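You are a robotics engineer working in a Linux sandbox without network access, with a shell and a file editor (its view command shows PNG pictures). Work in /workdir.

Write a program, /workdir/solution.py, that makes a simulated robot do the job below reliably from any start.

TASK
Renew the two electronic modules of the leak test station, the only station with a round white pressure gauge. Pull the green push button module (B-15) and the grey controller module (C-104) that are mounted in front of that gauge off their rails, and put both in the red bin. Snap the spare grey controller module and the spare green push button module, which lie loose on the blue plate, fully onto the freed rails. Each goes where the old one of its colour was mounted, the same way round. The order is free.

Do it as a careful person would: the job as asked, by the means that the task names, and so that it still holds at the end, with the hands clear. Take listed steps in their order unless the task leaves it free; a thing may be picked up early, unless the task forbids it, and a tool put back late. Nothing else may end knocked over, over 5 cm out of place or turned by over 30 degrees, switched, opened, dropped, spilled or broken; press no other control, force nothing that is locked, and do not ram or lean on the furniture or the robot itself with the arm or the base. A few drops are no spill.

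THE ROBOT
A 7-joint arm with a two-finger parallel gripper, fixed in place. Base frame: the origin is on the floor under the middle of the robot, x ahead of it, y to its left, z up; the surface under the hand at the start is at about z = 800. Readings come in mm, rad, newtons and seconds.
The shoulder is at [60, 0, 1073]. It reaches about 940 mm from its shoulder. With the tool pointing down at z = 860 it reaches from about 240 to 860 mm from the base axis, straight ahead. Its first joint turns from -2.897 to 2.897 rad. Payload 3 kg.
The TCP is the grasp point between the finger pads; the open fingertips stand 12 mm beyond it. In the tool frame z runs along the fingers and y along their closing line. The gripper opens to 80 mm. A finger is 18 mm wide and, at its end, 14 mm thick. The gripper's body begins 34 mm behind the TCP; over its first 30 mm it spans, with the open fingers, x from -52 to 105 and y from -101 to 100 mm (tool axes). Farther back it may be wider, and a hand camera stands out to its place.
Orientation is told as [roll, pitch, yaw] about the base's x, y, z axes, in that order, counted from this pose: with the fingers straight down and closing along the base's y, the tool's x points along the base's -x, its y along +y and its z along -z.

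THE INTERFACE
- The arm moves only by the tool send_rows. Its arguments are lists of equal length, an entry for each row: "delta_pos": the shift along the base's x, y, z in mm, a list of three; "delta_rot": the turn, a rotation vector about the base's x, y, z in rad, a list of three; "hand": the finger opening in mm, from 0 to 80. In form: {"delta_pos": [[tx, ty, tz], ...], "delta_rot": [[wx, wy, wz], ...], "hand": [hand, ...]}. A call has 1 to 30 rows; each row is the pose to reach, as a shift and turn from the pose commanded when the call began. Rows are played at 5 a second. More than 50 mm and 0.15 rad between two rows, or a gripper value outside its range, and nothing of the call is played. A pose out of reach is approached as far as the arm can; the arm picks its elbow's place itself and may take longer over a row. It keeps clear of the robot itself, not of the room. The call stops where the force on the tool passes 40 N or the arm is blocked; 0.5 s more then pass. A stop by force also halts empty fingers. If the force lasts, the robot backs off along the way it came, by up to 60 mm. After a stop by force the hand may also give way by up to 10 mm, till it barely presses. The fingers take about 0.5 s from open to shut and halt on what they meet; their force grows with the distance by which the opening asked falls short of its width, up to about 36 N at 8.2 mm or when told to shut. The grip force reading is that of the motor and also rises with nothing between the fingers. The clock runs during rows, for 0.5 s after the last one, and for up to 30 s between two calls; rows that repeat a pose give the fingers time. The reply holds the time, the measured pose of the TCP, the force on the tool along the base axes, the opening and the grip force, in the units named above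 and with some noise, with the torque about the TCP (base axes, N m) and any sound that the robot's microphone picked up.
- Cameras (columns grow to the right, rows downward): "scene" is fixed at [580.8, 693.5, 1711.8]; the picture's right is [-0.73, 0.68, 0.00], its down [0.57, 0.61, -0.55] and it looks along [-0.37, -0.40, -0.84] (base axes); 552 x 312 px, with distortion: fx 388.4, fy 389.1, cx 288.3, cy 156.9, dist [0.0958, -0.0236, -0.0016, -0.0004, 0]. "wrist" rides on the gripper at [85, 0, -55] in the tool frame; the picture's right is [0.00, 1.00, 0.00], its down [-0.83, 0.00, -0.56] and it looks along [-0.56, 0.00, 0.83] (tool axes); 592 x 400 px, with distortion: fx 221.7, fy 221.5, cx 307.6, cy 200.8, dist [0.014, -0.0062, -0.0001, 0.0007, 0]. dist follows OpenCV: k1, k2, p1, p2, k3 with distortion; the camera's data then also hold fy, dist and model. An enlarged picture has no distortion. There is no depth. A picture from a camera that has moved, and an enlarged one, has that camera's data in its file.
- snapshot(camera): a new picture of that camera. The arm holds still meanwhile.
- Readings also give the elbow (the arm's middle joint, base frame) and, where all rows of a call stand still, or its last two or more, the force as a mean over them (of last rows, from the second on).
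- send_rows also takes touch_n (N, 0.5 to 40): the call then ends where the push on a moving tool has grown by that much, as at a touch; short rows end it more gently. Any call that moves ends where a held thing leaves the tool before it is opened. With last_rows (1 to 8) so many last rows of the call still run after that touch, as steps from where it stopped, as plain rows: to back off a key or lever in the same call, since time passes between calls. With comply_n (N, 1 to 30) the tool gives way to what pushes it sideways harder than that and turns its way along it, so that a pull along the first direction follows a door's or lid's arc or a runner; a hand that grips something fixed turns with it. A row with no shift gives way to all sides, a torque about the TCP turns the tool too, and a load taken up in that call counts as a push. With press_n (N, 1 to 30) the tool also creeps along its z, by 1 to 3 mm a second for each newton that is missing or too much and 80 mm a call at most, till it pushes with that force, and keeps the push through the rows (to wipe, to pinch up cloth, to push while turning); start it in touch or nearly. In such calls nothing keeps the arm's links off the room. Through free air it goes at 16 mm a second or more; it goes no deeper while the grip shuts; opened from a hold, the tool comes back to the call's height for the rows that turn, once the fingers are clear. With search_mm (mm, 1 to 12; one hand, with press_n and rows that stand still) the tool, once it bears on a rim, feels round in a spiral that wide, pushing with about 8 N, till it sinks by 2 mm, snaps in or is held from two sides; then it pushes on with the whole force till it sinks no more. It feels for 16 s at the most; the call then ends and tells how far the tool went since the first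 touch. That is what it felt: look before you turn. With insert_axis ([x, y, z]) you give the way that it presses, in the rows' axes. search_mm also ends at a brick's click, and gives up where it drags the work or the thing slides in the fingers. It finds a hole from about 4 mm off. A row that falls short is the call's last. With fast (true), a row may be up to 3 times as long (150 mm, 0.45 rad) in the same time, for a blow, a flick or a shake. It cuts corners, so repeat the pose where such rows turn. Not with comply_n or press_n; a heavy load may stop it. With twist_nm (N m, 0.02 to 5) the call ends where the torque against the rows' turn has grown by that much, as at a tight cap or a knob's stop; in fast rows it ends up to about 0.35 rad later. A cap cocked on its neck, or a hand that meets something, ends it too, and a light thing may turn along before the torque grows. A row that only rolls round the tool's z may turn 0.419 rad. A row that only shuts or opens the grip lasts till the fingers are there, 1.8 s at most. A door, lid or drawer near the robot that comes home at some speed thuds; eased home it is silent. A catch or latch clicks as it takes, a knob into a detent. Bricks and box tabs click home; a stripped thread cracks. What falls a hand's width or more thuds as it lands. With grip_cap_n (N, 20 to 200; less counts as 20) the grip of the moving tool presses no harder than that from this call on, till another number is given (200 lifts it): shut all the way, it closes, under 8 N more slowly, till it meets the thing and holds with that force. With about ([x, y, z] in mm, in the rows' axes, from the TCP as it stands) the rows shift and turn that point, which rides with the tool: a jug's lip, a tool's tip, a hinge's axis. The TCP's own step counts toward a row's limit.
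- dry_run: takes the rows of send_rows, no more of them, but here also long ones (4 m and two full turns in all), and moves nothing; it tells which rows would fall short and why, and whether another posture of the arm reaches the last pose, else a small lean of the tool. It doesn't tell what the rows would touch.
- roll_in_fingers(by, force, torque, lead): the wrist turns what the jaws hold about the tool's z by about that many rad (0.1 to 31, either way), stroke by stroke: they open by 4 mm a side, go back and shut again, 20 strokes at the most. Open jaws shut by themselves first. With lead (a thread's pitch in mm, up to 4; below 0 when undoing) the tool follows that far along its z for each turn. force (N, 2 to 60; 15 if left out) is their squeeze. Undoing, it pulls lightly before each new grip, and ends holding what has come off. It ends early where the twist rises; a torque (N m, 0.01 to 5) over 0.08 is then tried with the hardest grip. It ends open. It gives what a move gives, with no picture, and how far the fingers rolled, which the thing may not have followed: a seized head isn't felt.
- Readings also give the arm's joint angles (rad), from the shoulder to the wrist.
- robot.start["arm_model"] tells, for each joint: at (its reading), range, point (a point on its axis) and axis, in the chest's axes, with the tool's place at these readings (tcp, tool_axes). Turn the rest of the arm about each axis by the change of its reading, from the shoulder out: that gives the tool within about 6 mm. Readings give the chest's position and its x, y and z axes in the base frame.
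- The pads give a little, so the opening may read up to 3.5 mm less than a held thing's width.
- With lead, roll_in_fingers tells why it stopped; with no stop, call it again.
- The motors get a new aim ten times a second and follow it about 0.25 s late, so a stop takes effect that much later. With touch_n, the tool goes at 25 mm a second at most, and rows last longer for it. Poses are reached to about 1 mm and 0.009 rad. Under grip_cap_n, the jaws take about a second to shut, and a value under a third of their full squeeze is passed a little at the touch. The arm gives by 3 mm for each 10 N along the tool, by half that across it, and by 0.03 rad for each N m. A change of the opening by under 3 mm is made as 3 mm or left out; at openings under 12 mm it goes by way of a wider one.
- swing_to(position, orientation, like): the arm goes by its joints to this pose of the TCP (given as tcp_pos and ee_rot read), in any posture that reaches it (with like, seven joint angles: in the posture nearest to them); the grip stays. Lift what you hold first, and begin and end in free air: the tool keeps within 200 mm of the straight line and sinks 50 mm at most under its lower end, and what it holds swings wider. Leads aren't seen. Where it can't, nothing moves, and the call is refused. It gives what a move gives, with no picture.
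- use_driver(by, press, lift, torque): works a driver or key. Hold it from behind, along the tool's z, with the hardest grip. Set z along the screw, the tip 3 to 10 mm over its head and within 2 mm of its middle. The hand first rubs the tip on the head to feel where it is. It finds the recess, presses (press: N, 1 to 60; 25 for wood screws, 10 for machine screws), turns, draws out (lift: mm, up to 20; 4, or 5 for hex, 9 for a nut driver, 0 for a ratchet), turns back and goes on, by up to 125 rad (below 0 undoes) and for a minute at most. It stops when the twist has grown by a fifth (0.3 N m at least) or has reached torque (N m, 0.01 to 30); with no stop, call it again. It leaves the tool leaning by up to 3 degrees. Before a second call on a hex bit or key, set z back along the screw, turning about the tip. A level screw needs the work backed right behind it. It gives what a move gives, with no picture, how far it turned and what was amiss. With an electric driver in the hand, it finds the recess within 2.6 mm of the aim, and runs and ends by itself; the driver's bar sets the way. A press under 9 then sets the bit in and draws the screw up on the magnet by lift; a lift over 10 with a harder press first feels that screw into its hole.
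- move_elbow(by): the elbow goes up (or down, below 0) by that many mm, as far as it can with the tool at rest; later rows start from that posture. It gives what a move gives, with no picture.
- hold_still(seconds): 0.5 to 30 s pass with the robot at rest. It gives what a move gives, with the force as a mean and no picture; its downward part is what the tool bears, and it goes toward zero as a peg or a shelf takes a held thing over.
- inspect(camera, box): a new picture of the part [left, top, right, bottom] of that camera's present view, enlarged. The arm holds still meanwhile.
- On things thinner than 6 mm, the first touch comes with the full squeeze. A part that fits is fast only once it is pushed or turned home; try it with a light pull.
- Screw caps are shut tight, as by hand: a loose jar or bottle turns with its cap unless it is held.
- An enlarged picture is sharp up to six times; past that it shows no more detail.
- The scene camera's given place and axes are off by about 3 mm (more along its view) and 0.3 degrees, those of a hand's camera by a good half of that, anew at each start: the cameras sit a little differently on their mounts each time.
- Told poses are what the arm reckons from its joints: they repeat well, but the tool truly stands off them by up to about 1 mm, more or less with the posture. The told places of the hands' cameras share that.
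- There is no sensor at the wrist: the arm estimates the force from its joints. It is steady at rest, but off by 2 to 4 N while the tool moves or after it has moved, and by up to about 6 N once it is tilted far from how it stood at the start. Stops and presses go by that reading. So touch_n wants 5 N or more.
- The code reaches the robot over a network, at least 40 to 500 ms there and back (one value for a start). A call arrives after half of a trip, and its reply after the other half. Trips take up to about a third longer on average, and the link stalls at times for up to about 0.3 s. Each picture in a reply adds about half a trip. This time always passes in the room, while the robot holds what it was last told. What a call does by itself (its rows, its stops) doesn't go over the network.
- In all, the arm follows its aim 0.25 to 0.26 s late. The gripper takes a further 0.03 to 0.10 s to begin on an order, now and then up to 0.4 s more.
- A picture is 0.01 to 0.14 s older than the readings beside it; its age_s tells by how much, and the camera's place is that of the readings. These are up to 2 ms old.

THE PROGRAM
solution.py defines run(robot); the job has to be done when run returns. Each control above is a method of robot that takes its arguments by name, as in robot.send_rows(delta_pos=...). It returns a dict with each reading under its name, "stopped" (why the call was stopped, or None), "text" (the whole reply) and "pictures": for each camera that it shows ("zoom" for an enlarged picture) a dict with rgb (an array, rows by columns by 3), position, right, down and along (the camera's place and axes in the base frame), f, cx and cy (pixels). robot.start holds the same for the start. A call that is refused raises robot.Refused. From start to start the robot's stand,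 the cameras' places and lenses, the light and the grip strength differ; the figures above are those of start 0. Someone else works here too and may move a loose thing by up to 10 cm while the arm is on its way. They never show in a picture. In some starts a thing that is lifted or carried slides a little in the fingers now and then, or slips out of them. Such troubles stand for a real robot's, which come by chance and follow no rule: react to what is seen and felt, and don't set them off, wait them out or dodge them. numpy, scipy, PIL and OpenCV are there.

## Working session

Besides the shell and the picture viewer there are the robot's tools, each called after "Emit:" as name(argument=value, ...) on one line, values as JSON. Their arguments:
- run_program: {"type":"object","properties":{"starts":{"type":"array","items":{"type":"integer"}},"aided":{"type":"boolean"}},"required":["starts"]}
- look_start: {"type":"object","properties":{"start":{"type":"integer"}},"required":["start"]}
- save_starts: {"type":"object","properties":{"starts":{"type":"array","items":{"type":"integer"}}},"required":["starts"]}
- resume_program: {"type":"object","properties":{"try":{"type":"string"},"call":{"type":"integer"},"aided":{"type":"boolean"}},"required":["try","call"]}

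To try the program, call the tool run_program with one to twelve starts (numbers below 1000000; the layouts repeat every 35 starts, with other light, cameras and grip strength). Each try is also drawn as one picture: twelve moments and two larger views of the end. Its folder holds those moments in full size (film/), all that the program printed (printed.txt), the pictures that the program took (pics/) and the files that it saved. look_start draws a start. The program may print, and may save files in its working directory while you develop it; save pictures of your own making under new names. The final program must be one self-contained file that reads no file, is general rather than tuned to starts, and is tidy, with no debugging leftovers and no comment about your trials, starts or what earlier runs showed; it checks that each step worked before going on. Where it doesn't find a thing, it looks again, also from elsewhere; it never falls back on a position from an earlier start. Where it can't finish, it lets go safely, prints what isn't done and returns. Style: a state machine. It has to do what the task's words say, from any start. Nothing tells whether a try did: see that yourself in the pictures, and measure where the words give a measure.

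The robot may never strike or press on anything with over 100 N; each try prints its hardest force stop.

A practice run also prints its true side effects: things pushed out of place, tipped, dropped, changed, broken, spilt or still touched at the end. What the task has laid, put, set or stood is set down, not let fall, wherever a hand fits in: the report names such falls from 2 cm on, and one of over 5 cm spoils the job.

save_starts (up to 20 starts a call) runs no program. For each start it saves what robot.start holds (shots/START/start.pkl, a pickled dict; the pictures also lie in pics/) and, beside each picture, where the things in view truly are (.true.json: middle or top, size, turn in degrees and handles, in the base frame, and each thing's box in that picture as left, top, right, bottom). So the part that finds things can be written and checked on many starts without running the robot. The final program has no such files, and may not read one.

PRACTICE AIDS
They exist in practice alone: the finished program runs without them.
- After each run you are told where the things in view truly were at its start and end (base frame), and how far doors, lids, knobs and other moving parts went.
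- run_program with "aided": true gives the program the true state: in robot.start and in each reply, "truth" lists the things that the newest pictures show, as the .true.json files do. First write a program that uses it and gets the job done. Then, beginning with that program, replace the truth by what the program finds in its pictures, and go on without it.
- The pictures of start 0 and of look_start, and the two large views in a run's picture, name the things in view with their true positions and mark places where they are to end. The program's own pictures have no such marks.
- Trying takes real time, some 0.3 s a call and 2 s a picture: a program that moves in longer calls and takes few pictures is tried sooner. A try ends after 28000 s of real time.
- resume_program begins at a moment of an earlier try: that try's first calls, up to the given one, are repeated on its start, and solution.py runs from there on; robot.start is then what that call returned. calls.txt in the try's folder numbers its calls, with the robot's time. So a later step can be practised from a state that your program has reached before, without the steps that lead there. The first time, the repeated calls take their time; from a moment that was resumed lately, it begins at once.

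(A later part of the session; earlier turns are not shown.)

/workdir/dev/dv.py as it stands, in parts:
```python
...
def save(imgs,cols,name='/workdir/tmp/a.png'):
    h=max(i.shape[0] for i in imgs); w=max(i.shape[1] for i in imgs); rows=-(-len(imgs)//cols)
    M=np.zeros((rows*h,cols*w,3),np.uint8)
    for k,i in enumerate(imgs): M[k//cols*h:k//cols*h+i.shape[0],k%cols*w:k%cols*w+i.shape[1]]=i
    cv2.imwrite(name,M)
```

View /workdir/runs/039_start145/film.png

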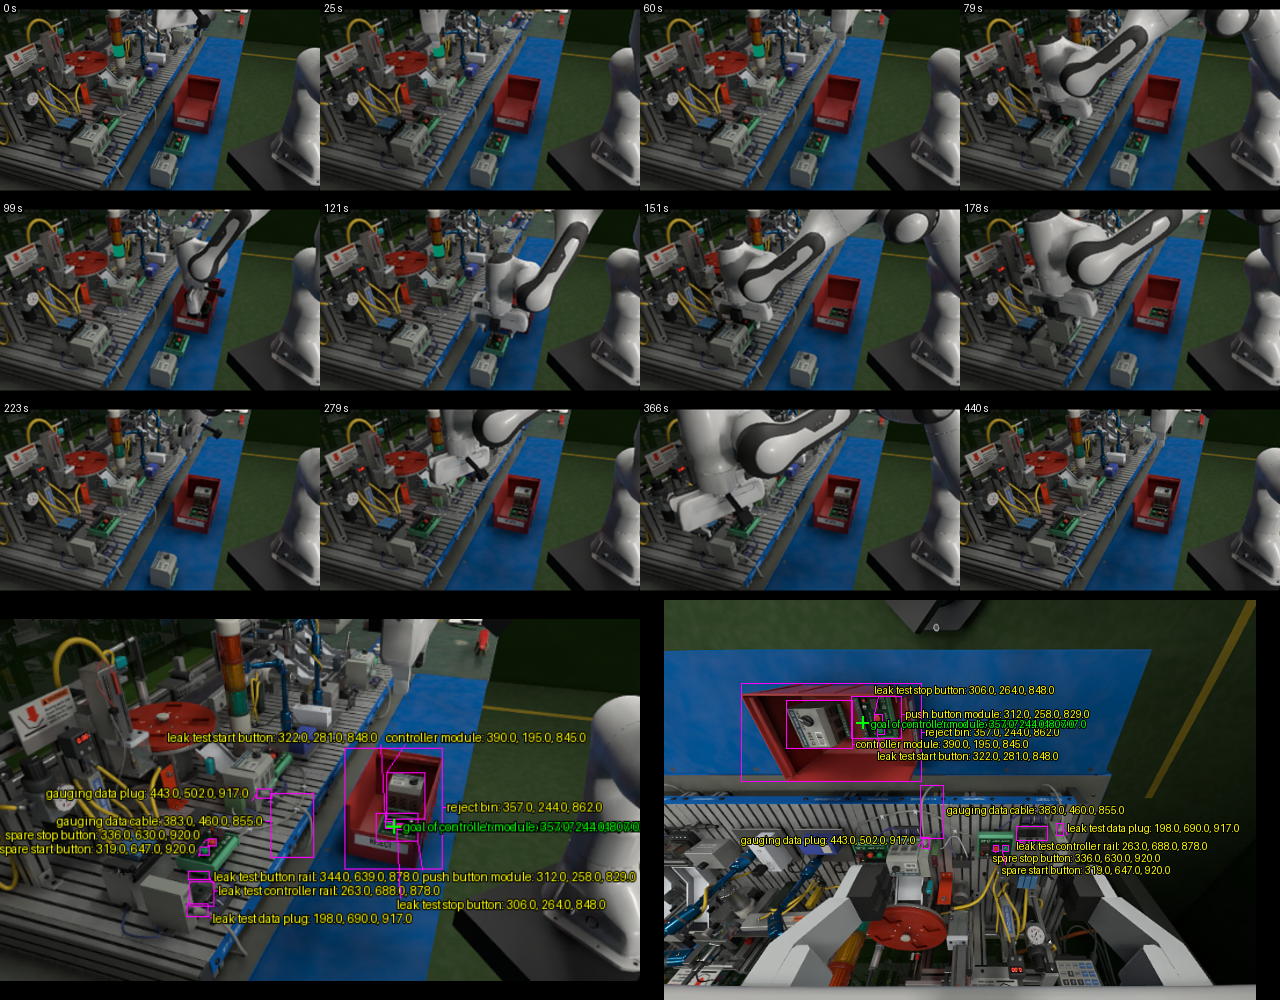

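```bash
cd /workdir; md5sum solution.py; ls runs | tail -15; ls runs/039_start145 runs/039_start145/film; cat runs/039_start145/printed.txt; cat runs/039_start145/calls.txt | tail -80
```

```text
e88459a79a094a061d553fc0432d88c2  solution.py
036_start34
037_start34
038_start31
039_start140
039_start141
039_start142
039_start143
039_start144
039_start145
039_start146
039_start147
039_start148
039_start149
039_start150
039_start151
runs/039_start145:
calls.txt
film
film.png
pics
printed.txt
solution.py

runs/039_start145/film:
00_0s.png
01_25s.png
02_60s.png
03_79s.png
04_99s.png
05_121s.png
06_151s.png
07_178s.png
08_223s.png
09_279s.png
10_366s.png
11_440s.png
The spare controller module slipped out of the fingers.
Giving up: the spare controller module was not found again.
Not done: the spare controller module is not on its rail.
66 139.2 s inspect
67 140.3 s send_rows
68 141.3 s send_rows
69 142.3 s send_rows
70 145.8 s send_rows
71 151.2 s send_rows
72 151.2 s inspect
73 153.7 s send_rows
74 155.3 s send_rows
75 158.1 s send_rows
76 159.3 s send_rows
77 159.4 s inspect
78 161.3 s send_rows
79 161.4 s inspect
80 164.3 s send_rows
81 164.4 s inspect
82 165.8 s send_rows
83 166.8 s send_rows
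84 167.7 s send_rows
85 170.9 s send_rows
86 171.9 s send_rows
87 173.5 s send_rows
88 173.6 s inspect
89 176.1 s send_rows
90 177.9 s send_rows
91 197.3 s dry_run
92 201.6 s send_rows
93 201.7 s inspect
94 201.9 s inspect
95 203.2 s send_rows
96 204.2 s send_rows
97 205.2 s send_rows
98 211.8 s send_rows
99 214.2 s send_rows
100 215.8 s send_rows
101 218.6 s send_rows
102 220.4 s send_rows
103 221.7 s move_elbow
104 221.8 s inspect
105 223.5 s inspect
106 224.0 s dry_run
107 227.8 s send_rows
108 227.9 s inspect
109 230.7 s send_rows
110 230.8 s inspect
111 232.0 s send_rows
112 233.0 s send_rows
113 233.9 s send_rows
114 237.1 s send_rows
115 238.1 s send_rows
116 239.7 s send_rows
117 239.8 s inspect
118 242.3 s send_rows
119 244.2 s send_rows
120 245.6 s send_rows
121 247.1 s send_rows
122 248.7 s send_rows
123 252.3 s send_rows
124 252.4 s inspect
125 254.4 s send_rows
126 254.5 s inspect
127 279.4 s send_rows
128 279.5 s inspect
129 283.0 s send_rows
130 283.1 s inspect
131 314.9 s send_rows
132 315.0 s inspect
133 333.6 s send_rows
134 333.7 s inspect
135 366.1 s send_rows
136 366.2 s inspect
137 369.6 s send_rows
138 370.8 s move_elbow
139 370.9 s inspect
140 403.3 s send_rows
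141 403.4 s inspect
142 434.9 s send_rows
143 436.3 s send_rows
144 438.1 s send_rows
145 439.7 s send_rows
```

```bash
cd /workdir; ls runs/039_start145/pics | tail -50
```

```text
065_zoom.json
065_zoom.png
073_zoom.json
073_zoom.png
077_zoom.json
077_zoom.png
083_zoom.json
083_zoom.png
090_zoom.json
090_zoom.png
096_zoom.json
096_zoom.png
098_zoom.json
098_zoom.png
100_zoom.json
100_zoom.png
108_zoom.json
108_zoom.png
115_zoom.json
115_zoom.png
116_zoom.json
116_zoom.png
127_zoom.json
127_zoom.png
128_zoom.json
128_zoom.png
132_zoom.json
132_zoom.png
134_zoom.json
134_zoom.png
142_zoom.json
142_zoom.png
150_zoom.json
150_zoom.png
152_zoom.json
152_zoom.png
155_zoom.json
155_zoom.png
157_zoom.json
157_zoom.png
160_zoom.json
160_zoom.png
163_zoom.json
163_zoom.png
166_zoom.json
166_zoom.png
169_zoom.json
169_zoom.png
172_zoom.json
172_zoom.png
```

```bash
cd /workdir; wc -l dev/p*.py; cat dev/p6_job.py
```

```text
   164 dev/p1_geometry.py
    86 dev/p2_models.py
   261 dev/p3_vision.py
   221 dev/p4_arm.py
   176 dev/p5_plan.py
   572 dev/p6_job.py
  1480 dev/prog.py
  2960 total
# ---------------------------------------------------------------- the job

PLATE_Z = 800.
TABLE_GAP = 30          # from the plate's far edge to the stations' table
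CARRY = 78              # height above the mounts at which a module clears its neighbours and the bin
RIM = 4.7               # a module that stays higher than this above its seat stands on the rail
HOME = 1.6              # one that stays higher than this has not snapped on
STRAY = 170             # a module on the table that is farther than this from a lost one is another station's
AMPLE_ROOM = 120
NUDGES = [(0, 0), (0, -.9), (0, .9), (.9, 0), (-.9, 0), (0, -1.8), (0, 1.8),
          (.9, -1), (-.9, -1), (.9, 1), (-.9, 1), (1.8, 0), (-1.8, 0)]
MOST_VISITS = 12


class Stuck(Exception):
    """The job cannot be finished."""


def tiles(centre, rings, heights):
    steps = TILE * np.arange(-rings, rings + 1)
    return [np.array([centre[0] + x, centre[1] + y, z]) for x in steps for y in steps for z in heights
            if np.hypot(x, y) <= TILE * (rings + .5)]


def vantage(target, yaw, height):
    """A tool pose from which the camera sees the target well clear of the fingers."""
    ahead = turn(Z * yaw) @ X
    return Pose(facing(yaw), target + Z * height - ahead * max(0, .5 * height - 58))


class Job:
    """A state machine: each state is a method that returns the next one."""

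    def __init__(self, robot):
        self.arm = Arm(robot)
        self.modules = [Module(kind, old) for kind in kinds() for old in (True, False)]
        self.module = None      # the one that is being worked on
        self.bench = None       # between the two mounts, with their axes
        self.plate = None       # its extent along the bench's x and y
        self.bin = None
        self.grasp = self.lay_at = None

    def run(self):
        state, visits = self.find_station, Counter()
        try:
            while state:
                visits[state, self.module] += 1
                if visits[state, self.module] > MOST_VISITS:
                    raise Stuck(f'{state.__name__} keeps failing')
                try:
                    state = state()
                except Dropped:
                    print(f'The {self.module.name} slipped out of the fingers.')
                    self.module.pose, self.arm.load = self.arm.load_pose, None
                    state = self.find_lost
                except (Retry, self.arm.robot.Refused) as reason:
                    print(f'{state.__name__}: {reason}')
        except Exception as reason:
            print(f'Giving up: {reason}.')
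        self.finish()

    # ------------------------------------------------------------ states

    def find_station(self):
        """Finds the gauge and the two modules that are mounted in front of it."""
        gauge = self.find_gauge()

        def in_front(pose):
            behind, aside, _ = pose.inv(gauge)
            return 0 < behind < 320 and abs(aside) < 190 and pose.p[2] > PLATE_Z + 25

        outward = bearing(gauge)
        centre = at_level(gauge - 170 * turn(Z * outward) @ X, PLATE_Z + 90)
        vantages = [vantage(centre, outward + swing, height) for swing, height in ((0, 340), (-.4, 400), (.5, 340))]
        spots = tiles(centre, 1, PLATE_Z + np.array([45, 85, 125]))
        olds = [module for module in self.modules if module.old]
        for module in olds:
            module.kind.mount = module.pose = self.find_standing(module.shape, vantages, spots, in_front)
            if not module.pose:
                raise Stuck(f'the {module.name} was not found in front of the gauge')
        self.bench = Pose(olds[0].pose.R, np.mean([module.pose.p for module in olds], 0))
        return self.find_loose_things

    def find_loose_things(self):
        """Finds the blue plate, and the bin and the spares on it."""
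        for place in self.overviews:
            self.go_to_look(place)
            points = self.bench.inv(plate_points(self.arm.look(), PLATE_Z))
            if len(points) > 3000:
                self.plate = np.percentile(points[:, :2], [.3, 99.7], axis=0).T
                break
        else:
            raise Stuck('the blue plate was not found')
        self.track_bin()
        for module in self.modules:
            if not module.old:
                module.pose = self.find_on_plate(module, self.overviews, self.plate_tiles)
                if not module.pose:
                    raise Stuck(f'the {module.name} was not found')
        return self.choose_task

    def choose_task(self):
        """Chooses the first module that is due and that the hand can take, if need be with no room to spare."""
        due = [module for module in self.modules if not module.done]
        for margin, module in itertools.product((MARGIN, 0), due):
            self.module = module
            if (module.old or self.rail_is_free()) and self.plan_grasp(margin):
                return self.approach
        if due:
            raise Stuck(f'the {due[0].name} lies where the hand cannot take it')
        return None

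    def approach(self):
        """Comes down towards the module in two steps, and measures anew after each how it lies."""
        arm, module = self.arm, self.module
        planned = module.pose
        arm.opening = opening_for(self.grasp.width)
        arm.travel(self.grasping(90), self.floor)
        for near in (False, True):
            if near and arm.move(self.grasping(45), step=5, touch=TOUCH):
                return self.back_off
            if not self.follow(module):
                module.failed_tools.append(self.grasping(0))
                return self.find_lost
            if not module.pose.near(planned, 15, .2):
                return self.choose_task
        return self.grip

    def grip(self):
        """Goes round the module and closes the fingers on it."""
        arm, module, tool = self.arm, self.module, self.grasping(0)
        arm.settle(self.grasping(45))
        if arm.move(tool, step=4, touch=TOUCH) and not arm.pose.near(tool, 3, .05):
            return self.back_off
        arm.move(tool)
        if not arm.grip(module.shape, tool @ self.grasp.square.inv, self.grasp.width):
            return self.back_off
        module.failed_tools.clear()
        return self.lift

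    def back_off(self):
        """Withdraws from a grasp that has failed."""
        arm = self.arm
        arm.release(opening_for(self.grasp.width))
        arm.move(backed(arm.pose, 50), step=10)
        self.module.failed_tools.append(self.grasping(0))
        self.look_over()
        return self.choose_task if self.follow(self.module) else self.find_lost

    def lift(self):
        """Pulls the module slowly straight up until it is free."""
        arm, module = self.arm, self.module
        if arm.see_load() and not module.loose:
            R, held = turn(Z * bearing(module.pose.R[:, 0])), module.kind.hold.p
            module.kind.mount = Pose(R, arm.load_pose(held) - R @ held)
        module.loose = True
        arm.move(arm.pose.shifted(Z * 16), step=2)
        if arm.load_pose.p[2] < module.pose.p[2] + 10:
            raise Retry('the module did not come off')
        if module.old:
            return self.bin_old
        return self.lay_spare if self.lay_at else self.seat_spare

    def bin_old(self):
        """Carries the old module to the bin and sets it down there."""
        arm, module = self.arm, self.module
        self.leave_station()
        for _ in range(6):
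            in_hand, bin_was = arm.in_hand, self.bin
            release = self.choose_release()
            above = release.shifted(Z * (self.floor - module.shape.bottom(release @ in_hand)))
            arm.travel(above, self.floor)
            arm.see_load()
            self.track_bin()
            if arm.in_hand.near(in_hand, 2.5, .05) and self.bin.near(bin_was, 12, .1):
                break
        else:
            raise Retry('the bin or the module keeps moving')
        arm.travel(above, self.floor)
        if not self.set_down(self.bin @ bin_was.inv @ release):
            raise Retry('something is in the way')
        self.let_go(Z)
        return self.check_bin

    def check_bin(self):
        """Makes sure that the old module lies in the bin, and notes where."""
        module = self.module
        spot = at_level(module.middle, self.bin.p[2] + BIN_FLOOR)
        across = self.bin.R[:, 0] * np.sign(self.bin.R[:, 0] @ self.bench.R[:, 0])
        above = Pose(facing(bearing(across)), spot + 60 * across + Z * 270)
        pose = self.find_standing(module.shape, [above], [spot], lambda pose: self.in_bin(pose(module.shape.middle)),
                                  self.others(module), nearest_rest(module.pose.R))
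        if not pose:
            return self.find_lost
        module.pose, module.done = pose, True
        return self.choose_task

    def seat_spare(self):
        """Brings the spare over its rail, feels for the seat and snaps it on."""
        arm, kind = self.arm, self.module.kind

        def seat(height, nudge=(0, 0)):
            return kind.mount.shifted(kind.mount.R @ [*nudge, height]) @ arm.in_hand.inv

        def well_held():
            return arm.see_load() and arm.in_hand.inv.near(kind.hold, 8, .14)

        arm.travel(seat(CARRY), self.floor)
        if not well_held():
            return self.park_spare
        arm.settle(seat(CARRY))
        if arm.move(seat(9), step=5, touch=TOUCH):
            return self.park_spare
        for nudge in NUDGES:
            if not well_held():
                break
            arm.heard_snap = False
            arm.settle(seat(7.5, nudge))
            arm.move(seat(-5, nudge), step=.8, touch=12)
            if self.above_seat < RIM and self.push_home():
                self.let_go(Z)
                return self.check_seat
            arm.move(arm.pose.shifted(Z * (9 - self.above_seat)), step=2)
        return self.park_spare

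    def check_seat(self):
        """Makes sure by eye that the spare stands as the old module stood."""
        module, mount = self.module, self.module.kind.mount
        self.arm.travel(backed(mount @ module.kind.hold, 90), self.floor)
        if not self.follow(module):
            return self.find_lost
        module.done = module.pose.near(mount, 3, .04) and module.pose.p[2] < mount.p[2] + HOME
        return self.choose_task

    def park_spare(self):
        """Chooses where to set the held spare back on the plate, to take it afresh."""
        arm, module = self.arm, self.module
        for spot in self.free_spots():
            self.lay_at = module.shape.stood((self.lay_at or module.kind.mount).R, spot)
            tool = self.lay_at @ arm.in_hand.inv
            if module.untried(tool) and hand_fits(tool, arm.load_width, self.obstacles()):
                return self.lay_spare
        raise Stuck('there is no room on the plate')

    def lay_spare(self):
        """Sets the held spare down at the place chosen for it."""
        arm = self.arm
        self.leave_station()
        arm.travel(self.lay_at.shifted(Z * 30) @ arm.in_hand.inv, self.floor + 20)
        arm.see_load()
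        if not self.set_down(self.lay_at @ arm.in_hand.inv):
            return self.park_spare
        self.let_go(-arm.pose.R[:, 2])
        return self.choose_task

    def find_lost(self):
        """Finds the module that has slipped out of the fingers or is not where it was."""
        module = self.module
        self.empty_hand()
        self.look_over()
        pose = self.find_fallen(module)
        if not pose:
            raise Stuck(f'the {module.name} was not found again')
        module.pose = pose
        module.done = module.old and self.in_bin(module.middle)
        return self.choose_task

    def finish(self):
        """Leaves the hand empty and clear of everything, and tells what is not done."""
        arm = self.arm
        with suppress(Exception):
            if arm.load:
                self.leave_station()
                arm.travel(Pose(arm.pose.R, at_level(self.free_spots()[0], arm.pose.p[2])), self.floor)
        with suppress(Retry, arm.robot.Refused):
            self.empty_hand()
            if self.bench:
                arm.travel(self.overviews[0], self.floor)
        for module in self.modules:
            if not module.done:
                print(f'Not done: the {module.name} is not {"in the bin" if module.old else "on its rail"}.')
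        if all(module.done for module in self.modules):
            print('Both modules are renewed.')

    # ------------------------------------------------------------ what is known

    @property
    def outward(self):
        return bearing(self.bench.R[:, 0])

    @property
    def floor(self):
        """The height above which the hand and its load may travel."""
        return (self.bench.p[2] if self.bench else PLATE_Z + 150) + CARRY + (0 if self.arm.load else 25)

    @property
    def table(self):
        return slab((self.plate[0, 1] + TABLE_GAP, 400), (PLATE_Z - self.bench.p[2], -2))

    @property
    def overviews(self):
        """Tool poses from which the plate is seen."""
        return [Pose(facing(self.outward), self.bench([x, y, 360]))
                for x, y in ((-300, -100), (-330, -350), (-300, 100))]

    @property
    def plate_tiles(self):
        near, far = self.plate[0]
        spots = [at_level(self.bench([x, y, 0]), PLATE_Z)
                 for x in np.arange(near + 40, far, .9 * TILE) for y in np.arange(-700, 400, TILE)]
        return [spot for spot in spots if np.hypot(*spot[:2]) < 750]

    @property
    def binned(self):
        return [module for module in self.modules if module.old and module.done]

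    @property
    def above_seat(self):
        return self.arm.load_pose.p[2] - self.module.kind.mount.p[2]

    def beyond_plate(self, point):
        return self.bench.inv(point)[0] - self.plate[0, 1]

    def in_bin(self, point):
        x, y, z = self.bin.inv(point)
        return abs(x) < 65 and abs(y) < 105 and z < 115

    def others(self, but):
        """The bin and the known modules but one, as (shape, pose) pairs."""
        return [(BIN, self.bin)] + [(module.shape, module.pose) for module in self.modules
                                    if module.pose and module is not but]

    def unclaimed(self, module, pose):
        """Whether a module that is seen in this pose is not known to be another one."""
        return all(np.linalg.norm(pose(module.shape.middle) - other.middle) > 40
                   for other in self.modules if other.pose and other is not module)

    def obstacles(self):
        depth = PLATE_Z - self.bench.p[2]
        fixed = [FITTINGS, self.table, slab((-600, 0), (depth - 50, depth))]
        return [(shape, self.bench) for shape in fixed] + self.others(self.module)

    def room(self, spot):
        """How much room the hand has round a place on the plate."""
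        (near, far), (right, left) = self.plate
        x, y, _ = self.bench.inv(spot)
        if self.in_bin(spot) or not 330 < np.hypot(*spot[:2]) < 650:
            return 0
        points = np.concatenate([pose(shape.points) for shape, pose in self.others(self.module)])
        return min(np.linalg.norm(points[:, :2] - spot[:2], axis=1).min(), far + TABLE_GAP - x,
                   2 * (x - near), 2 * (y - right), 2 * (left - y), AMPLE_ROOM)

    def free_spots(self):
        """Places on the plate with room round them, near the station if that can be."""
        (_, far), (right, left) = self.plate
        spots = [at_level(self.bench([x, y, 0]), PLATE_Z)
                 for x in (far - 150, far - 110) for y in np.arange(right, left, 40)]
        spots.sort(key=lambda spot: .1 * level_distance(spot, self.bench.p) - self.room(spot))
        return distinct(spots, lambda a, b: level_distance(a, b) < 70, 5)

    def rail_is_free(self):
        return clearance(self.module.shape, self.module.kind.mount, self.others(self.module)) > 3

    # ------------------------------------------------------------ looking

    def go_to_look(self, place):
        """Takes the camera to a vantage, or as near to it as the arm gets."""
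        with suppress(Retry):
            self.arm.travel(place, self.floor)
        if not self.arm.calibrated:
            self.arm.calibrate()

    def find_gauge(self):
        """Looks round the robot for the round white dial."""
        arm = self.arm
        start = bearing(arm.pose.p)
        for (radius, height), swing in itertools.product(((380, 1280), (300, 1340)), (0, -.55, .55, -1.1, 1.1)):
            azimuth = np.clip(start + swing, -.7, 1.8)
            self.go_to_look(Pose(facing(azimuth, -.3 * Y), turn(Z * azimuth) @ [radius, 0, height]))
            for dial in dials(arm.look())[:4]:
                for _, place, marked in dials(arm.look(dial.place, 50)):
                    if marked and np.linalg.norm(place - dial.place) < 150 and np.hypot(*place[:2]) > 500:
                        return place
        raise Stuck('the white gauge was not found')

    def confirm(self, shape, pose, freedom, others):
        """Fits a shape in an enlarged picture; gives its pose and the share of edges matched."""
        view = self.arm.look(pose(shape.middle), 1.3 * shape.radius, others)
        unit_reach = max(1, shape.radius / 60, view.scale(pose(shape.middle)) * 2.2)
        return max((fit(shape, pose, [view], unit_reach * np.array(reaches), freedom)
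                    for reaches in ((2.5, 1.5, 1, 1), (8, 6, 4, 2.5, 1.5, 1, 1))), key=lambda trial: trial[1])

    def follow(self, module):
        """Measures a module's pose anew; tells whether it was seen about where it had been."""
        blockers = [(self.table, self.bench), *self.others(module)]
        pose, quality = self.confirm(module.shape, module.pose, ANY_WAY, blockers)
        if quality > SEEN:
            module.pose = pose
        return quality > SEEN

    def find_standing(self, shape, vantages, spots, wanted, others=(), rest=RESTS[0]):
        """Looks from one vantage after another for a thing that stands on a known face; gives its pose or None."""
        arm = self.arm
        centre = np.mean(spots, 0)
        half = max(level_distance(spot, centre) for spot in spots) + TILE / 2 + shape.radius
        for place in vantages:
            self.go_to_look(place)
            guesses = search(shape, arm.look(centre, half, others), spots, yawed([rest], 24), upright=True)
            trials = []
            for guess in list(filter(wanted, guesses))[:4]:
                pose, quality = self.confirm(shape, guess, STANDING, others)
                if quality > SEEN and wanted(pose):
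                    trials.append((quality, pose))
                    if quality > LIKELY:
                        break
            if trials:
                return max(trials, key=lambda trial: trial[0])[1]
        return None

    def find_on_plate(self, module, vantages, spots):
        """The pose in which a module stands on the plate, or None."""
        def wanted(pose):
            return abs(pose.p[2] - PLATE_Z) < 30 and not self.in_bin(pose.p) and self.unclaimed(module, pose)

        return self.find_standing(module.shape, vantages, spots, wanted, [(BIN, self.bin)])

    def track_bin(self):
        """Measures the bin where it was last seen, or else searches the plate for it."""
        contents = [(module.shape, module.pose) for module in self.binned]
        pose, quality = self.confirm(BIN, self.bin, STANDING, contents) if self.bin else (None, 0)
        if quality < SEEN:
            pose = self.find_standing(BIN, self.overviews, self.plate_tiles, lambda pose: abs(pose.p[2] - PLATE_Z) < 30)
        if not pose:
            raise Stuck('the red bin was not found')
        for module in self.binned:
            module.pose = pose @ self.bin.inv @ module.pose
        self.bin = pose

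    def look_over(self):
        """Brings the bin and the loose modules that are not being worked on up to date, as far as they show."""
        self.go_to_look(self.overviews[0])
        self.track_bin()
        for module in self.modules:
            if module.loose and not module.done and module is not self.module and not self.follow(module):
                module.pose = (self.find_on_plate(module, self.overviews[:1], tiles(module.middle, 0, [PLATE_Z]))
                               or self.find_fallen(module) or module.pose)
                self.go_to_look(self.overviews[0])

    def find_fallen(self, module):
        """Looks for a module on any of its faces, in ever wider rings round its last place; gives its pose or None."""
        arm, shape, others = self.arm, module.shape, self.others(module)
        centre = at_level(module.middle, self.bench.p[2])

        def wanted(pose):
            middle = pose(shape.middle)
            return (PLATE_Z - 25 < shape.bottom(pose) < self.floor and self.unclaimed(module, pose)
                    and (self.beyond_plate(middle) < TABLE_GAP or level_distance(middle, centre) < STRAY))

        def resting_spots(centre, rings):
            return ([spot for spot in tiles(centre, rings, [PLATE_Z]) if self.beyond_plate(spot) < TILE / 2]
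                    + [spot for spot in tiles(centre, rings, self.bench.p[2:]) if self.beyond_plate(spot) > -TILE / 2])

        examined = []
        for rings, swing in ((2, 0), (1, .9), (3, -.4), (3, .4)):
            self.go_to_look(vantage(centre, self.outward + swing, 230 + 50 * rings))
            view = arm.look(centre, TILE * (rings + 1), others)
            guesses = search(shape, view, resting_spots(centre, rings), yawed(RESTS, 16), upright=False)
            for guess in list(filter(wanted, guesses))[:6]:
                middle = guess(shape.middle)
                if all(level_distance(middle, place) > 45 for place in examined):
                    examined.append(middle)
                    pose = self.examine(shape, middle, resting_spots(middle, 0), others)
                    if pose and wanted(pose):
                        return pose
        return None

    def examine(self, shape, middle, spots, others):
        """Finds from two close views how a shape lies at a place; None if it is not there."""
        views = []
        for swing in (-.5, 1.):
            self.go_to_look(vantage(at_level(middle, self.bench.p[2]), self.outward + swing, 190))
            views.append(self.arm.look(middle, 105, others))
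        leaning = [turn(angle * axis) @ R for R in RESTS for axis in (X, Y) for angle in (-.6, .6)]
        for rotations in (yawed(RESTS, 20), yawed(leaning, 16)):
            starts = [pose for view in views for pose in search(shape, view, spots, rotations, upright=False)[:8]]
            poses = [fit(shape, start, views, (10, 7, 5, 3, 2, 1.5, 1.3, 1.3))[0] for start in starts]
            qualities = [np.mean([fit(shape, pose, [view], (2, 1.3, 1.3))[1] for view in views]) for pose in poses]
            if max(qualities, default=0) > LIKELY:
                return poses[np.argmax(qualities)]
        return None

    # ------------------------------------------------------------ planning

    def grasping(self, back):
        """The tool pose of the chosen grasp, so far back along the fingers."""
        return backed(self.module.pose @ self.grasp.tool, back)

    def plan_grasp(self, margin):
        """Chooses a grasp, and for a spare that cannot be mounted in it a pose to lay it in; tells if there is one."""
        module, kind = self.module, self.module.kind
        if not module.loose or module.pose.near(kind.mount, 7, .05) and not module.failed_tools:
            plan = Grasp(0, kind.hold, kind.hold, kind.pinches[0].width), None
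        else:
            plan = grasp_plan(module, self.free_spots(), self.obstacles(), self.arm.can_reach, margin)
        if plan:
            self.grasp, self.lay_at = plan
        return bool(plan)

    def choose_release(self):
        arm = self.arm
        contents = [(module.shape, self.bin.inv @ module.pose) for module in self.binned]
        for tool in itertools.islice(release_poses(arm.load, arm.in_hand, arm.load_width, contents), 200):
            tool = self.bin @ tool
            if self.module.untried(tool) and wrist_allows(tool) and arm.can_reach(tool.shifted(Z * 150), tool):
                return tool
        raise Stuck('there is no room in the bin')

    # ------------------------------------------------------------ handling

    def leave_station(self):
        """Lifts the load clear and, if it is among the mounts, draws it out towards the robot."""
        arm = self.arm
        up = arm.pose.shifted(Z * max(0, self.floor - arm.load.bottom(arm.load_pose)))
        out = np.clip(self.bench.inv(up.p)[0] + 60, 0, 60)
        arm.move(up, up.shifted(-out * self.bench.R[:, 0]), step=25)

    def set_down(self, tool):
        """Lowers the load straight to the tool pose, and on until it is borne; tells whether it got there."""
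        arm = self.arm
        arm.settle(Pose(tool.R, at_level(tool.p, arm.pose.p[2])))
        if not arm.move(tool.shifted(Z * 8), step=5, touch=TOUCH):
            arm.move(tool.shifted(-Z * 40), step=1.8, touch=TOUCH)
        if arm.pose.p[2] < tool.p[2] + 12:
            return True
        self.module.failed_tools.append(tool)
        arm.move(arm.pose.shifted(Z * 40), step=10)
        return False

    def let_go(self, away):
        """Opens the hand, notes where that leaves the module, and draws the hand away."""
        arm = self.arm
        self.module.pose = arm.load_pose
        arm.release(opening_for(arm.load_width))
        arm.move(arm.pose.shifted(50 * away), step=5, touch=2 * TOUCH)

    def push_home(self):
        """Pushes the spare down on its rail; tells whether it went home and holds against a light pull."""
        arm = self.arm
        for force in (21, 27):
            arm.move(arm.pose.shifted(-Z * (5 + force / 2)), step=.65, touch=force)
            arm.ease_off()
            arm.see_load()
            allowance = HOME if arm.heard_snap else HOME / 2
            if self.above_seat < allowance:
                arm.move(arm.pose.shifted(Z * 4), step=.4, touch=6)
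                if self.above_seat < allowance:
                    return True
        return False

    def empty_hand(self):
        """Sets down whatever the fingers still hold, opens them and lifts the hand."""
        arm = self.arm
        arm.load = None
        arm.set_fingers(arm.opening)
        if arm.width > arm.opening + 2.5:
            arm.move(Pose(arm.pose.R, at_level(arm.pose.p, PLATE_Z)), step=4, touch=TOUCH)
        arm.release()
        arm.move(backed(arm.pose, 40), step=10)


def run(robot):
    Job(robot).run()
```

```bash
cd /workdir; cat dev/p4_arm.py; cat dev/t30.py; cat dev/mont.py 2>/dev/null || cat mont.py
```

```text
# ---------------------------------------------------------------- arm

DOWN = np.diag([-1., 1., -1.])      # the tool's axes with the fingers down and the camera facing along x
OPEN = 80.
TOUCH = 7
WRIST_MIDDLE, WRIST_RANGE, FOREARM_SLANT = .78, 2.7, .42
ELBOW_ASIDE, WOUND_UP = .45, 1.     # angles of the third joint past which the posture is put right


class Dropped(Exception):
    """The held module has left the fingers."""


class Retry(Exception):
    """A step did not work out; its state starts again."""


def facing(yaw, lean=(0, 0, 0)):
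    return turn(Z * yaw) @ turn(lean) @ DOWN


def wrist_angles(pose):
    """The hand's yaw, wound the way that the last joint allows, and its lean."""
    _, _, z, w = Rotation.from_matrix(pose.R @ DOWN).as_quat()
    middle = bearing(pose.p) + WRIST_MIDDLE
    yaw = middle + (2 * np.arctan2(z, w) - middle + np.pi) % (2 * np.pi) - np.pi
    return yaw, rotation_vector(turn(-Z * yaw) @ pose.R @ DOWN)


def wrist_allows(pose):
    """Whether the wrist takes this pose with the elbow up: a leaning hand needs the forearm rolled."""
    outward, aside, _ = turn(-Z * bearing(pose.p)) @ pose.R[:, 2]
    roll = np.arctan2(aside, FOREARM_SLANT - outward)
    twist = wrist_angles(pose)[0] - bearing(pose.p) - WRIST_MIDDLE
    return abs(roll) < 1.5 and max(abs(twist), abs(twist + roll)) < WRIST_RANGE


def backed(tool, distance):
    return tool.shifted(-distance * tool.R[:, 2])


def path(waypoints, step):
    """Poses along straight lines through the waypoints, at most step mm apart."""
    poses = []
    for a, b in zip(waypoints, waypoints[1:]):
        (yaw_a, lean_a), (yaw_b, lean_b) = wrist_angles(a), wrist_angles(b)
        angle = abs(yaw_b - yaw_a) + np.linalg.norm(lean_b - lean_a)
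        count = int(np.ceil(max(np.linalg.norm(b.p - a.p) / step, angle / .12)))
        poses += [Pose(facing(yaw_a + share * (yaw_b - yaw_a), lean_a + share * (lean_b - lean_a)),
                       a.p + share * (b.p - a.p)) for share in np.linspace(0, 1, count + 1)[1:]]
    return poses


class Arm:
    """The robot's moves and pictures, and what its fingers hold."""

    def __init__(self, robot):
        self.robot, self.reply = robot, robot.start
        self.opening = OPEN
        self.load = self.in_hand = self.load_width = None
        picture = robot.start['pictures']['wrist']
        place = Pose(np.c_[picture['right'], picture['down'], picture['along']], picture['position'])
        self.camera = View(picture, self.pose.inv @ place)      # in the tool's axes
        self.calibrated = self.heard_snap = False

    @property
    def pose(self):
        return Pose(Rotation.from_euler('xyz', self.reply['ee_rot']).as_matrix() @ DOWN, self.reply['tcp_pos'])

    @property
    def width(self):
        return self.reply['gripper_width']

    @property
    def twist(self):
        return abs(self.reply['joint angles'][2])

    @property
    def load_pose(self):
        return self.pose @ self.in_hand

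    def rows(self, poses):
        """The arguments of a call through these poses, with turns that may grow past half a circle."""
        start, turns = self.pose, [np.zeros(3)]
        for pose in poses:
            short = rotation_vector(pose.R @ start.R.T)
            long = short * (1 - 2 * np.pi / max(np.linalg.norm(short), 1e-9))
            turns.append(short if np.linalg.norm(short - turns[-1]) < np.pi else long)
        return dict(delta_pos=[(pose.p - start.p).tolist() for pose in poses],
                    delta_rot=np.array(turns[1:]).tolist(), hand=[float(self.opening)] * len(poses))

    def send(self, poses, **guards):
        """Plays one call; tells whether it was stopped."""
        self.reply = self.robot.send_rows(**self.rows(poses), **guards)
        self.heard_snap |= 'snap' in self.reply['text']
        stopped = self.reply['stopped'] or ''
        if self.load and ('left the tool' in stopped or self.width < self.load_width - 4):
            raise Dropped
        return bool(stopped)

    def move(self, *goals, step=42, touch=None):
        """Goes through the goals; with touch, tells whether it met something that pushed back that hard."""
        poses = path([self.pose, *goals], step) + [goals[-1]]
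        length = 30 if touch else 18
        for first in range(0, len(poses), length):
            part = poses[first:first + length]
            if touch:
                if self.send(part, touch_n=touch):
                    return True
            elif self.send(part) or not self.pose.near(part[-1], 15, .1):
                raise Retry(self.reply['stopped'] or 'the hand fell short of its goal')
        return False

    def settle(self, goal):
        """Goes to a goal in free air as exactly as the arm can."""
        for _ in range(3):
            self.move(goal, step=15)
            if self.pose.near(goal, .25, .003):
                break

    def travel(self, goal, floor):
        """Goes up, across and down to the goal, crossing with the hand and its load above the floor."""
        def raised(tool):
            parts = [(hand(self.opening), tool)] + ([(self.load, tool @ self.in_hand)] if self.load else [])
            return tool.shifted(Z * max(0, *(floor - shape.bottom(pose) for shape, pose in parts)))

        if not self.pose.near(goal, 15, .15):
            if self.twist > WOUND_UP:
                self.move(raised(self.pose))
                self.unwind(floor + 170)
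            self.move(raised(self.pose), raised(goal), goal)
        elif not self.pose.near(goal, 2, .02):
            self.move(goal)
        if self.twist > ELBOW_ASIDE:
            self.reply = self.robot.move_elbow(by=200)

    def unwind(self, height):
        """Lifts the hand to that height at least, and there swings the arm back to its plain posture."""
        azimuth, (yaw, _) = bearing(self.pose.p), wrist_angles(self.pose)
        place = at_level(self.pose.p, max(height, self.pose.p[2]))
        self.move(Pose(facing(yaw), place))
        with suppress(self.robot.Refused):
            self.reply = self.robot.swing_to(position=place.tolist(), orientation=self.reply['ee_rot'],
                                             like=[azimuth, 0, 0, 2.2, 0, 1.2, azimuth - yaw])

    def ease_off(self):
        """Takes back a downward push that is still on."""
        for _ in range(4):
            push = self.reply['wrist_force'][2]
            if push > TOUCH:
                self.move(self.pose.shifted(Z * push / 3))

    def can_reach(self, *goals):
        poses = path([self.pose, *goals], 60)
        reply = self.robot.dry_run(**self.rows(poses[::-1 - len(poses) // 30][::-1]))
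        return 'would fall short' not in reply

    def set_fingers(self, opening):
        self.opening = opening
        self.send([self.pose] * 4)

    def grip(self, shape, pose, width):
        """Closes on a shape of that width; tells whether it is held."""
        self.set_fingers(max(width - 11, 0))
        if not width - 4 < self.width < width + 7:
            return False
        self.load, self.in_hand, self.load_width = shape, self.pose.inv @ pose, min(self.width, width)
        return True

    def release(self, opening=OPEN):
        self.load = None
        self.set_fingers(opening)

    def look(self, target=None, half=None, others=()):
        """A view from the hand camera, enlarged to half mm round the target if there is one."""
        tool, camera = self.pose, self.camera
        if target is None:
            picture = self.robot.snapshot(camera='wrist')['pictures']['wrist']
        else:
            local = tool.inv(target)
            size = camera.size * np.clip(2 * half / abs(camera.scale(local)) / camera.size[1], 1 / 6, 1)
            low = np.clip(camera.project(local) - size / 2, 0, camera.size - size)
            picture = self.robot.inspect(camera='wrist', box=np.int32(np.r_[low, low + size]).tolist())
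            picture = picture['pictures']['zoom']
        blockers = [(Shape(fingers(self.width) + [PALM], 50), tool), *others]
        return View(picture, tool @ camera.pose, blockers + ([(self.load, self.load_pose)] if self.load else []))

    def calibrate(self):
        """Finds from the fingers in its picture how far the camera sits off its given place."""
        view = self.look()
        view.pose, view.blockers = self.camera.pose, [(Shape([PALM], 50), Pose())]
        shape = Shape(fingers(self.width), 1)
        pose, quality = max((fit(shape, Pose(p=shift), [view], (3, 2, 1.3, 1, 1), SHIFTING)
                             for shift in itertools.product((-4, 0, 4), (-3, 0, 3), (-4, 0, 4))),
                            key=lambda trial: trial[1])
        if quality > .48:
            self.camera.pose, self.calibrated = self.camera.pose.shifted(-pose.p), True

    def see_load(self):
        """Measures how the load sits between the pads; tells whether that could be seen."""
        tool, was = self.pose, self.load_pose
        view = self.look(was(self.load.middle), 65)
        view.blockers.pop()
        x, y, z = tool.R.T
        freedom = np.r_[SHIFTING, [[0, 0, 0, *y]]]
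        pose, quality = fit(self.load, was, [view], (3, 2, 1.3, 1, 1), freedom)
        for along, down, swing in itertools.product((0, -5, 5), (0, 5, -4, 10), (0, -.12, .12)):
            if quality > SURE:
                break
            start = was.turned(swing * y, tool.p).shifted(along * x + down * z)
            trial = fit(self.load, start, [view], (5, 3, 2, 1.3, 1, 1), freedom)
            if trial[1] > quality + .03:
                pose, quality = trial
        if quality < SEEN:
            pose, quality = max((fit(self.load, was.turned(roll * x, tool.p), [view], (5, 3, 2, 1.3, 1, 1))
                                 for roll in (-.18, -.09, .09, .18)), key=lambda trial: trial[1])
        if quality > SEEN:
            self.in_hand = tool.inv @ pose
        return quality > SEEN


import pickle, glob, numpy as np, re
rows = []
for f in sorted(glob.glob('../runs/*/log.pkl')):
    try: log = pickle.load(open(f, 'rb'))
    except Exception as e: continue
    held = None; carries = []; forces = []
    for n, (name, kw, r) in enumerate(log):
        if name != 'send_rows': continue
        h = kw['hand']
        w = r['gripper_width']
        if held is None and w > h[-1] + 6 and max(h) == min(h):
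            held = dict(t=r['time_s'], p=np.array(r['tcp_pos']), way=0., w=w, tm=0); forces.append(r['gripper_force']); continue
        if held is not None:
            p = np.array(r['tcp_pos'])
            m = re.search(r'row (\d+)', r['stopped'] or '')
            k = int(m.group(1)) if m else len(h)
            d = np.r_[[np.zeros(3)], kw['delta_pos']][:k + 1]
            held['way'] += np.linalg.norm(np.diff(d, axis=0), axis=1).sum(); held['tm'] += .2 * k
            if max(h) > held['w']:
                carries.append('ok' if min(h) > held['w'] else 'forced'); held = None
            elif 'left the tool' in (r['stopped'] or '') or w < held['w'] - 5:
                carries.append('SLIP(w%.0f %.0fmm %.1fs rows%.1fs z+%.0f)' % (held['w'], held['way'], r['time_s'] - held['t'], held['tm'], p[2] - held['p'][2])); held = None
    s = ' '.join(carries).replace('forced', 'f').replace('ok', '.')
    print(f.split('/')[2], '%.0fN' % np.median(forces) if forces else '', s)
import cv2,numpy as np,sys
def mont(ims,cols,out,scale=1.0):
    ims=[cv2.imread(i) if isinstance(i,str) else i for i in ims]
    if scale!=1: ims=[cv2.resize(i,None,fx=scale,fy=scale,interpolation=cv2.INTER_AREA if scale<1 else cv2.INTER_CUBIC) for i in ims]
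    h=max(i.shape[0] for i in ims); w=max(i.shape[1] for i in ims)
    rows=(len(ims)+cols-1)//cols
    o=np.zeros((rows*h,cols*w,3),np.uint8)
    for k,i in enumerate(ims):
        if i.ndim==2: i=cv2.cvtColor(i,cv2.COLOR_GRAY2BGR)
        o[k//cols*h:k//cols*h+i.shape[0],k%cols*w:k%cols*w+i.shape[1]]=i
    cv2.imwrite(out,o)
if __name__=='__main__':
    mont(sys.argv[3:],int(sys.argv[1]),'/workdir/tmp/a.png',float(sys.argv[2]))
```

```bash
cd /workdir; python3 - <<'E'
from PIL import Image
import glob
fs=['runs/039_start145/pics/%s_zoom.png'%n for n in ('142','150','152','155','157','160','163','166','169')]
W,H=560,400
im=Image.new('RGB',(3*W,3*H))
for i,f in enumerate(fs):
    a=Image.open(f).convert('RGB'); a.thumbnail((W,H)); im.paste(a,((i%3)*W,(i//3)*H))
im.save('tmp/a.png')
E
```

```text
(no output)
```

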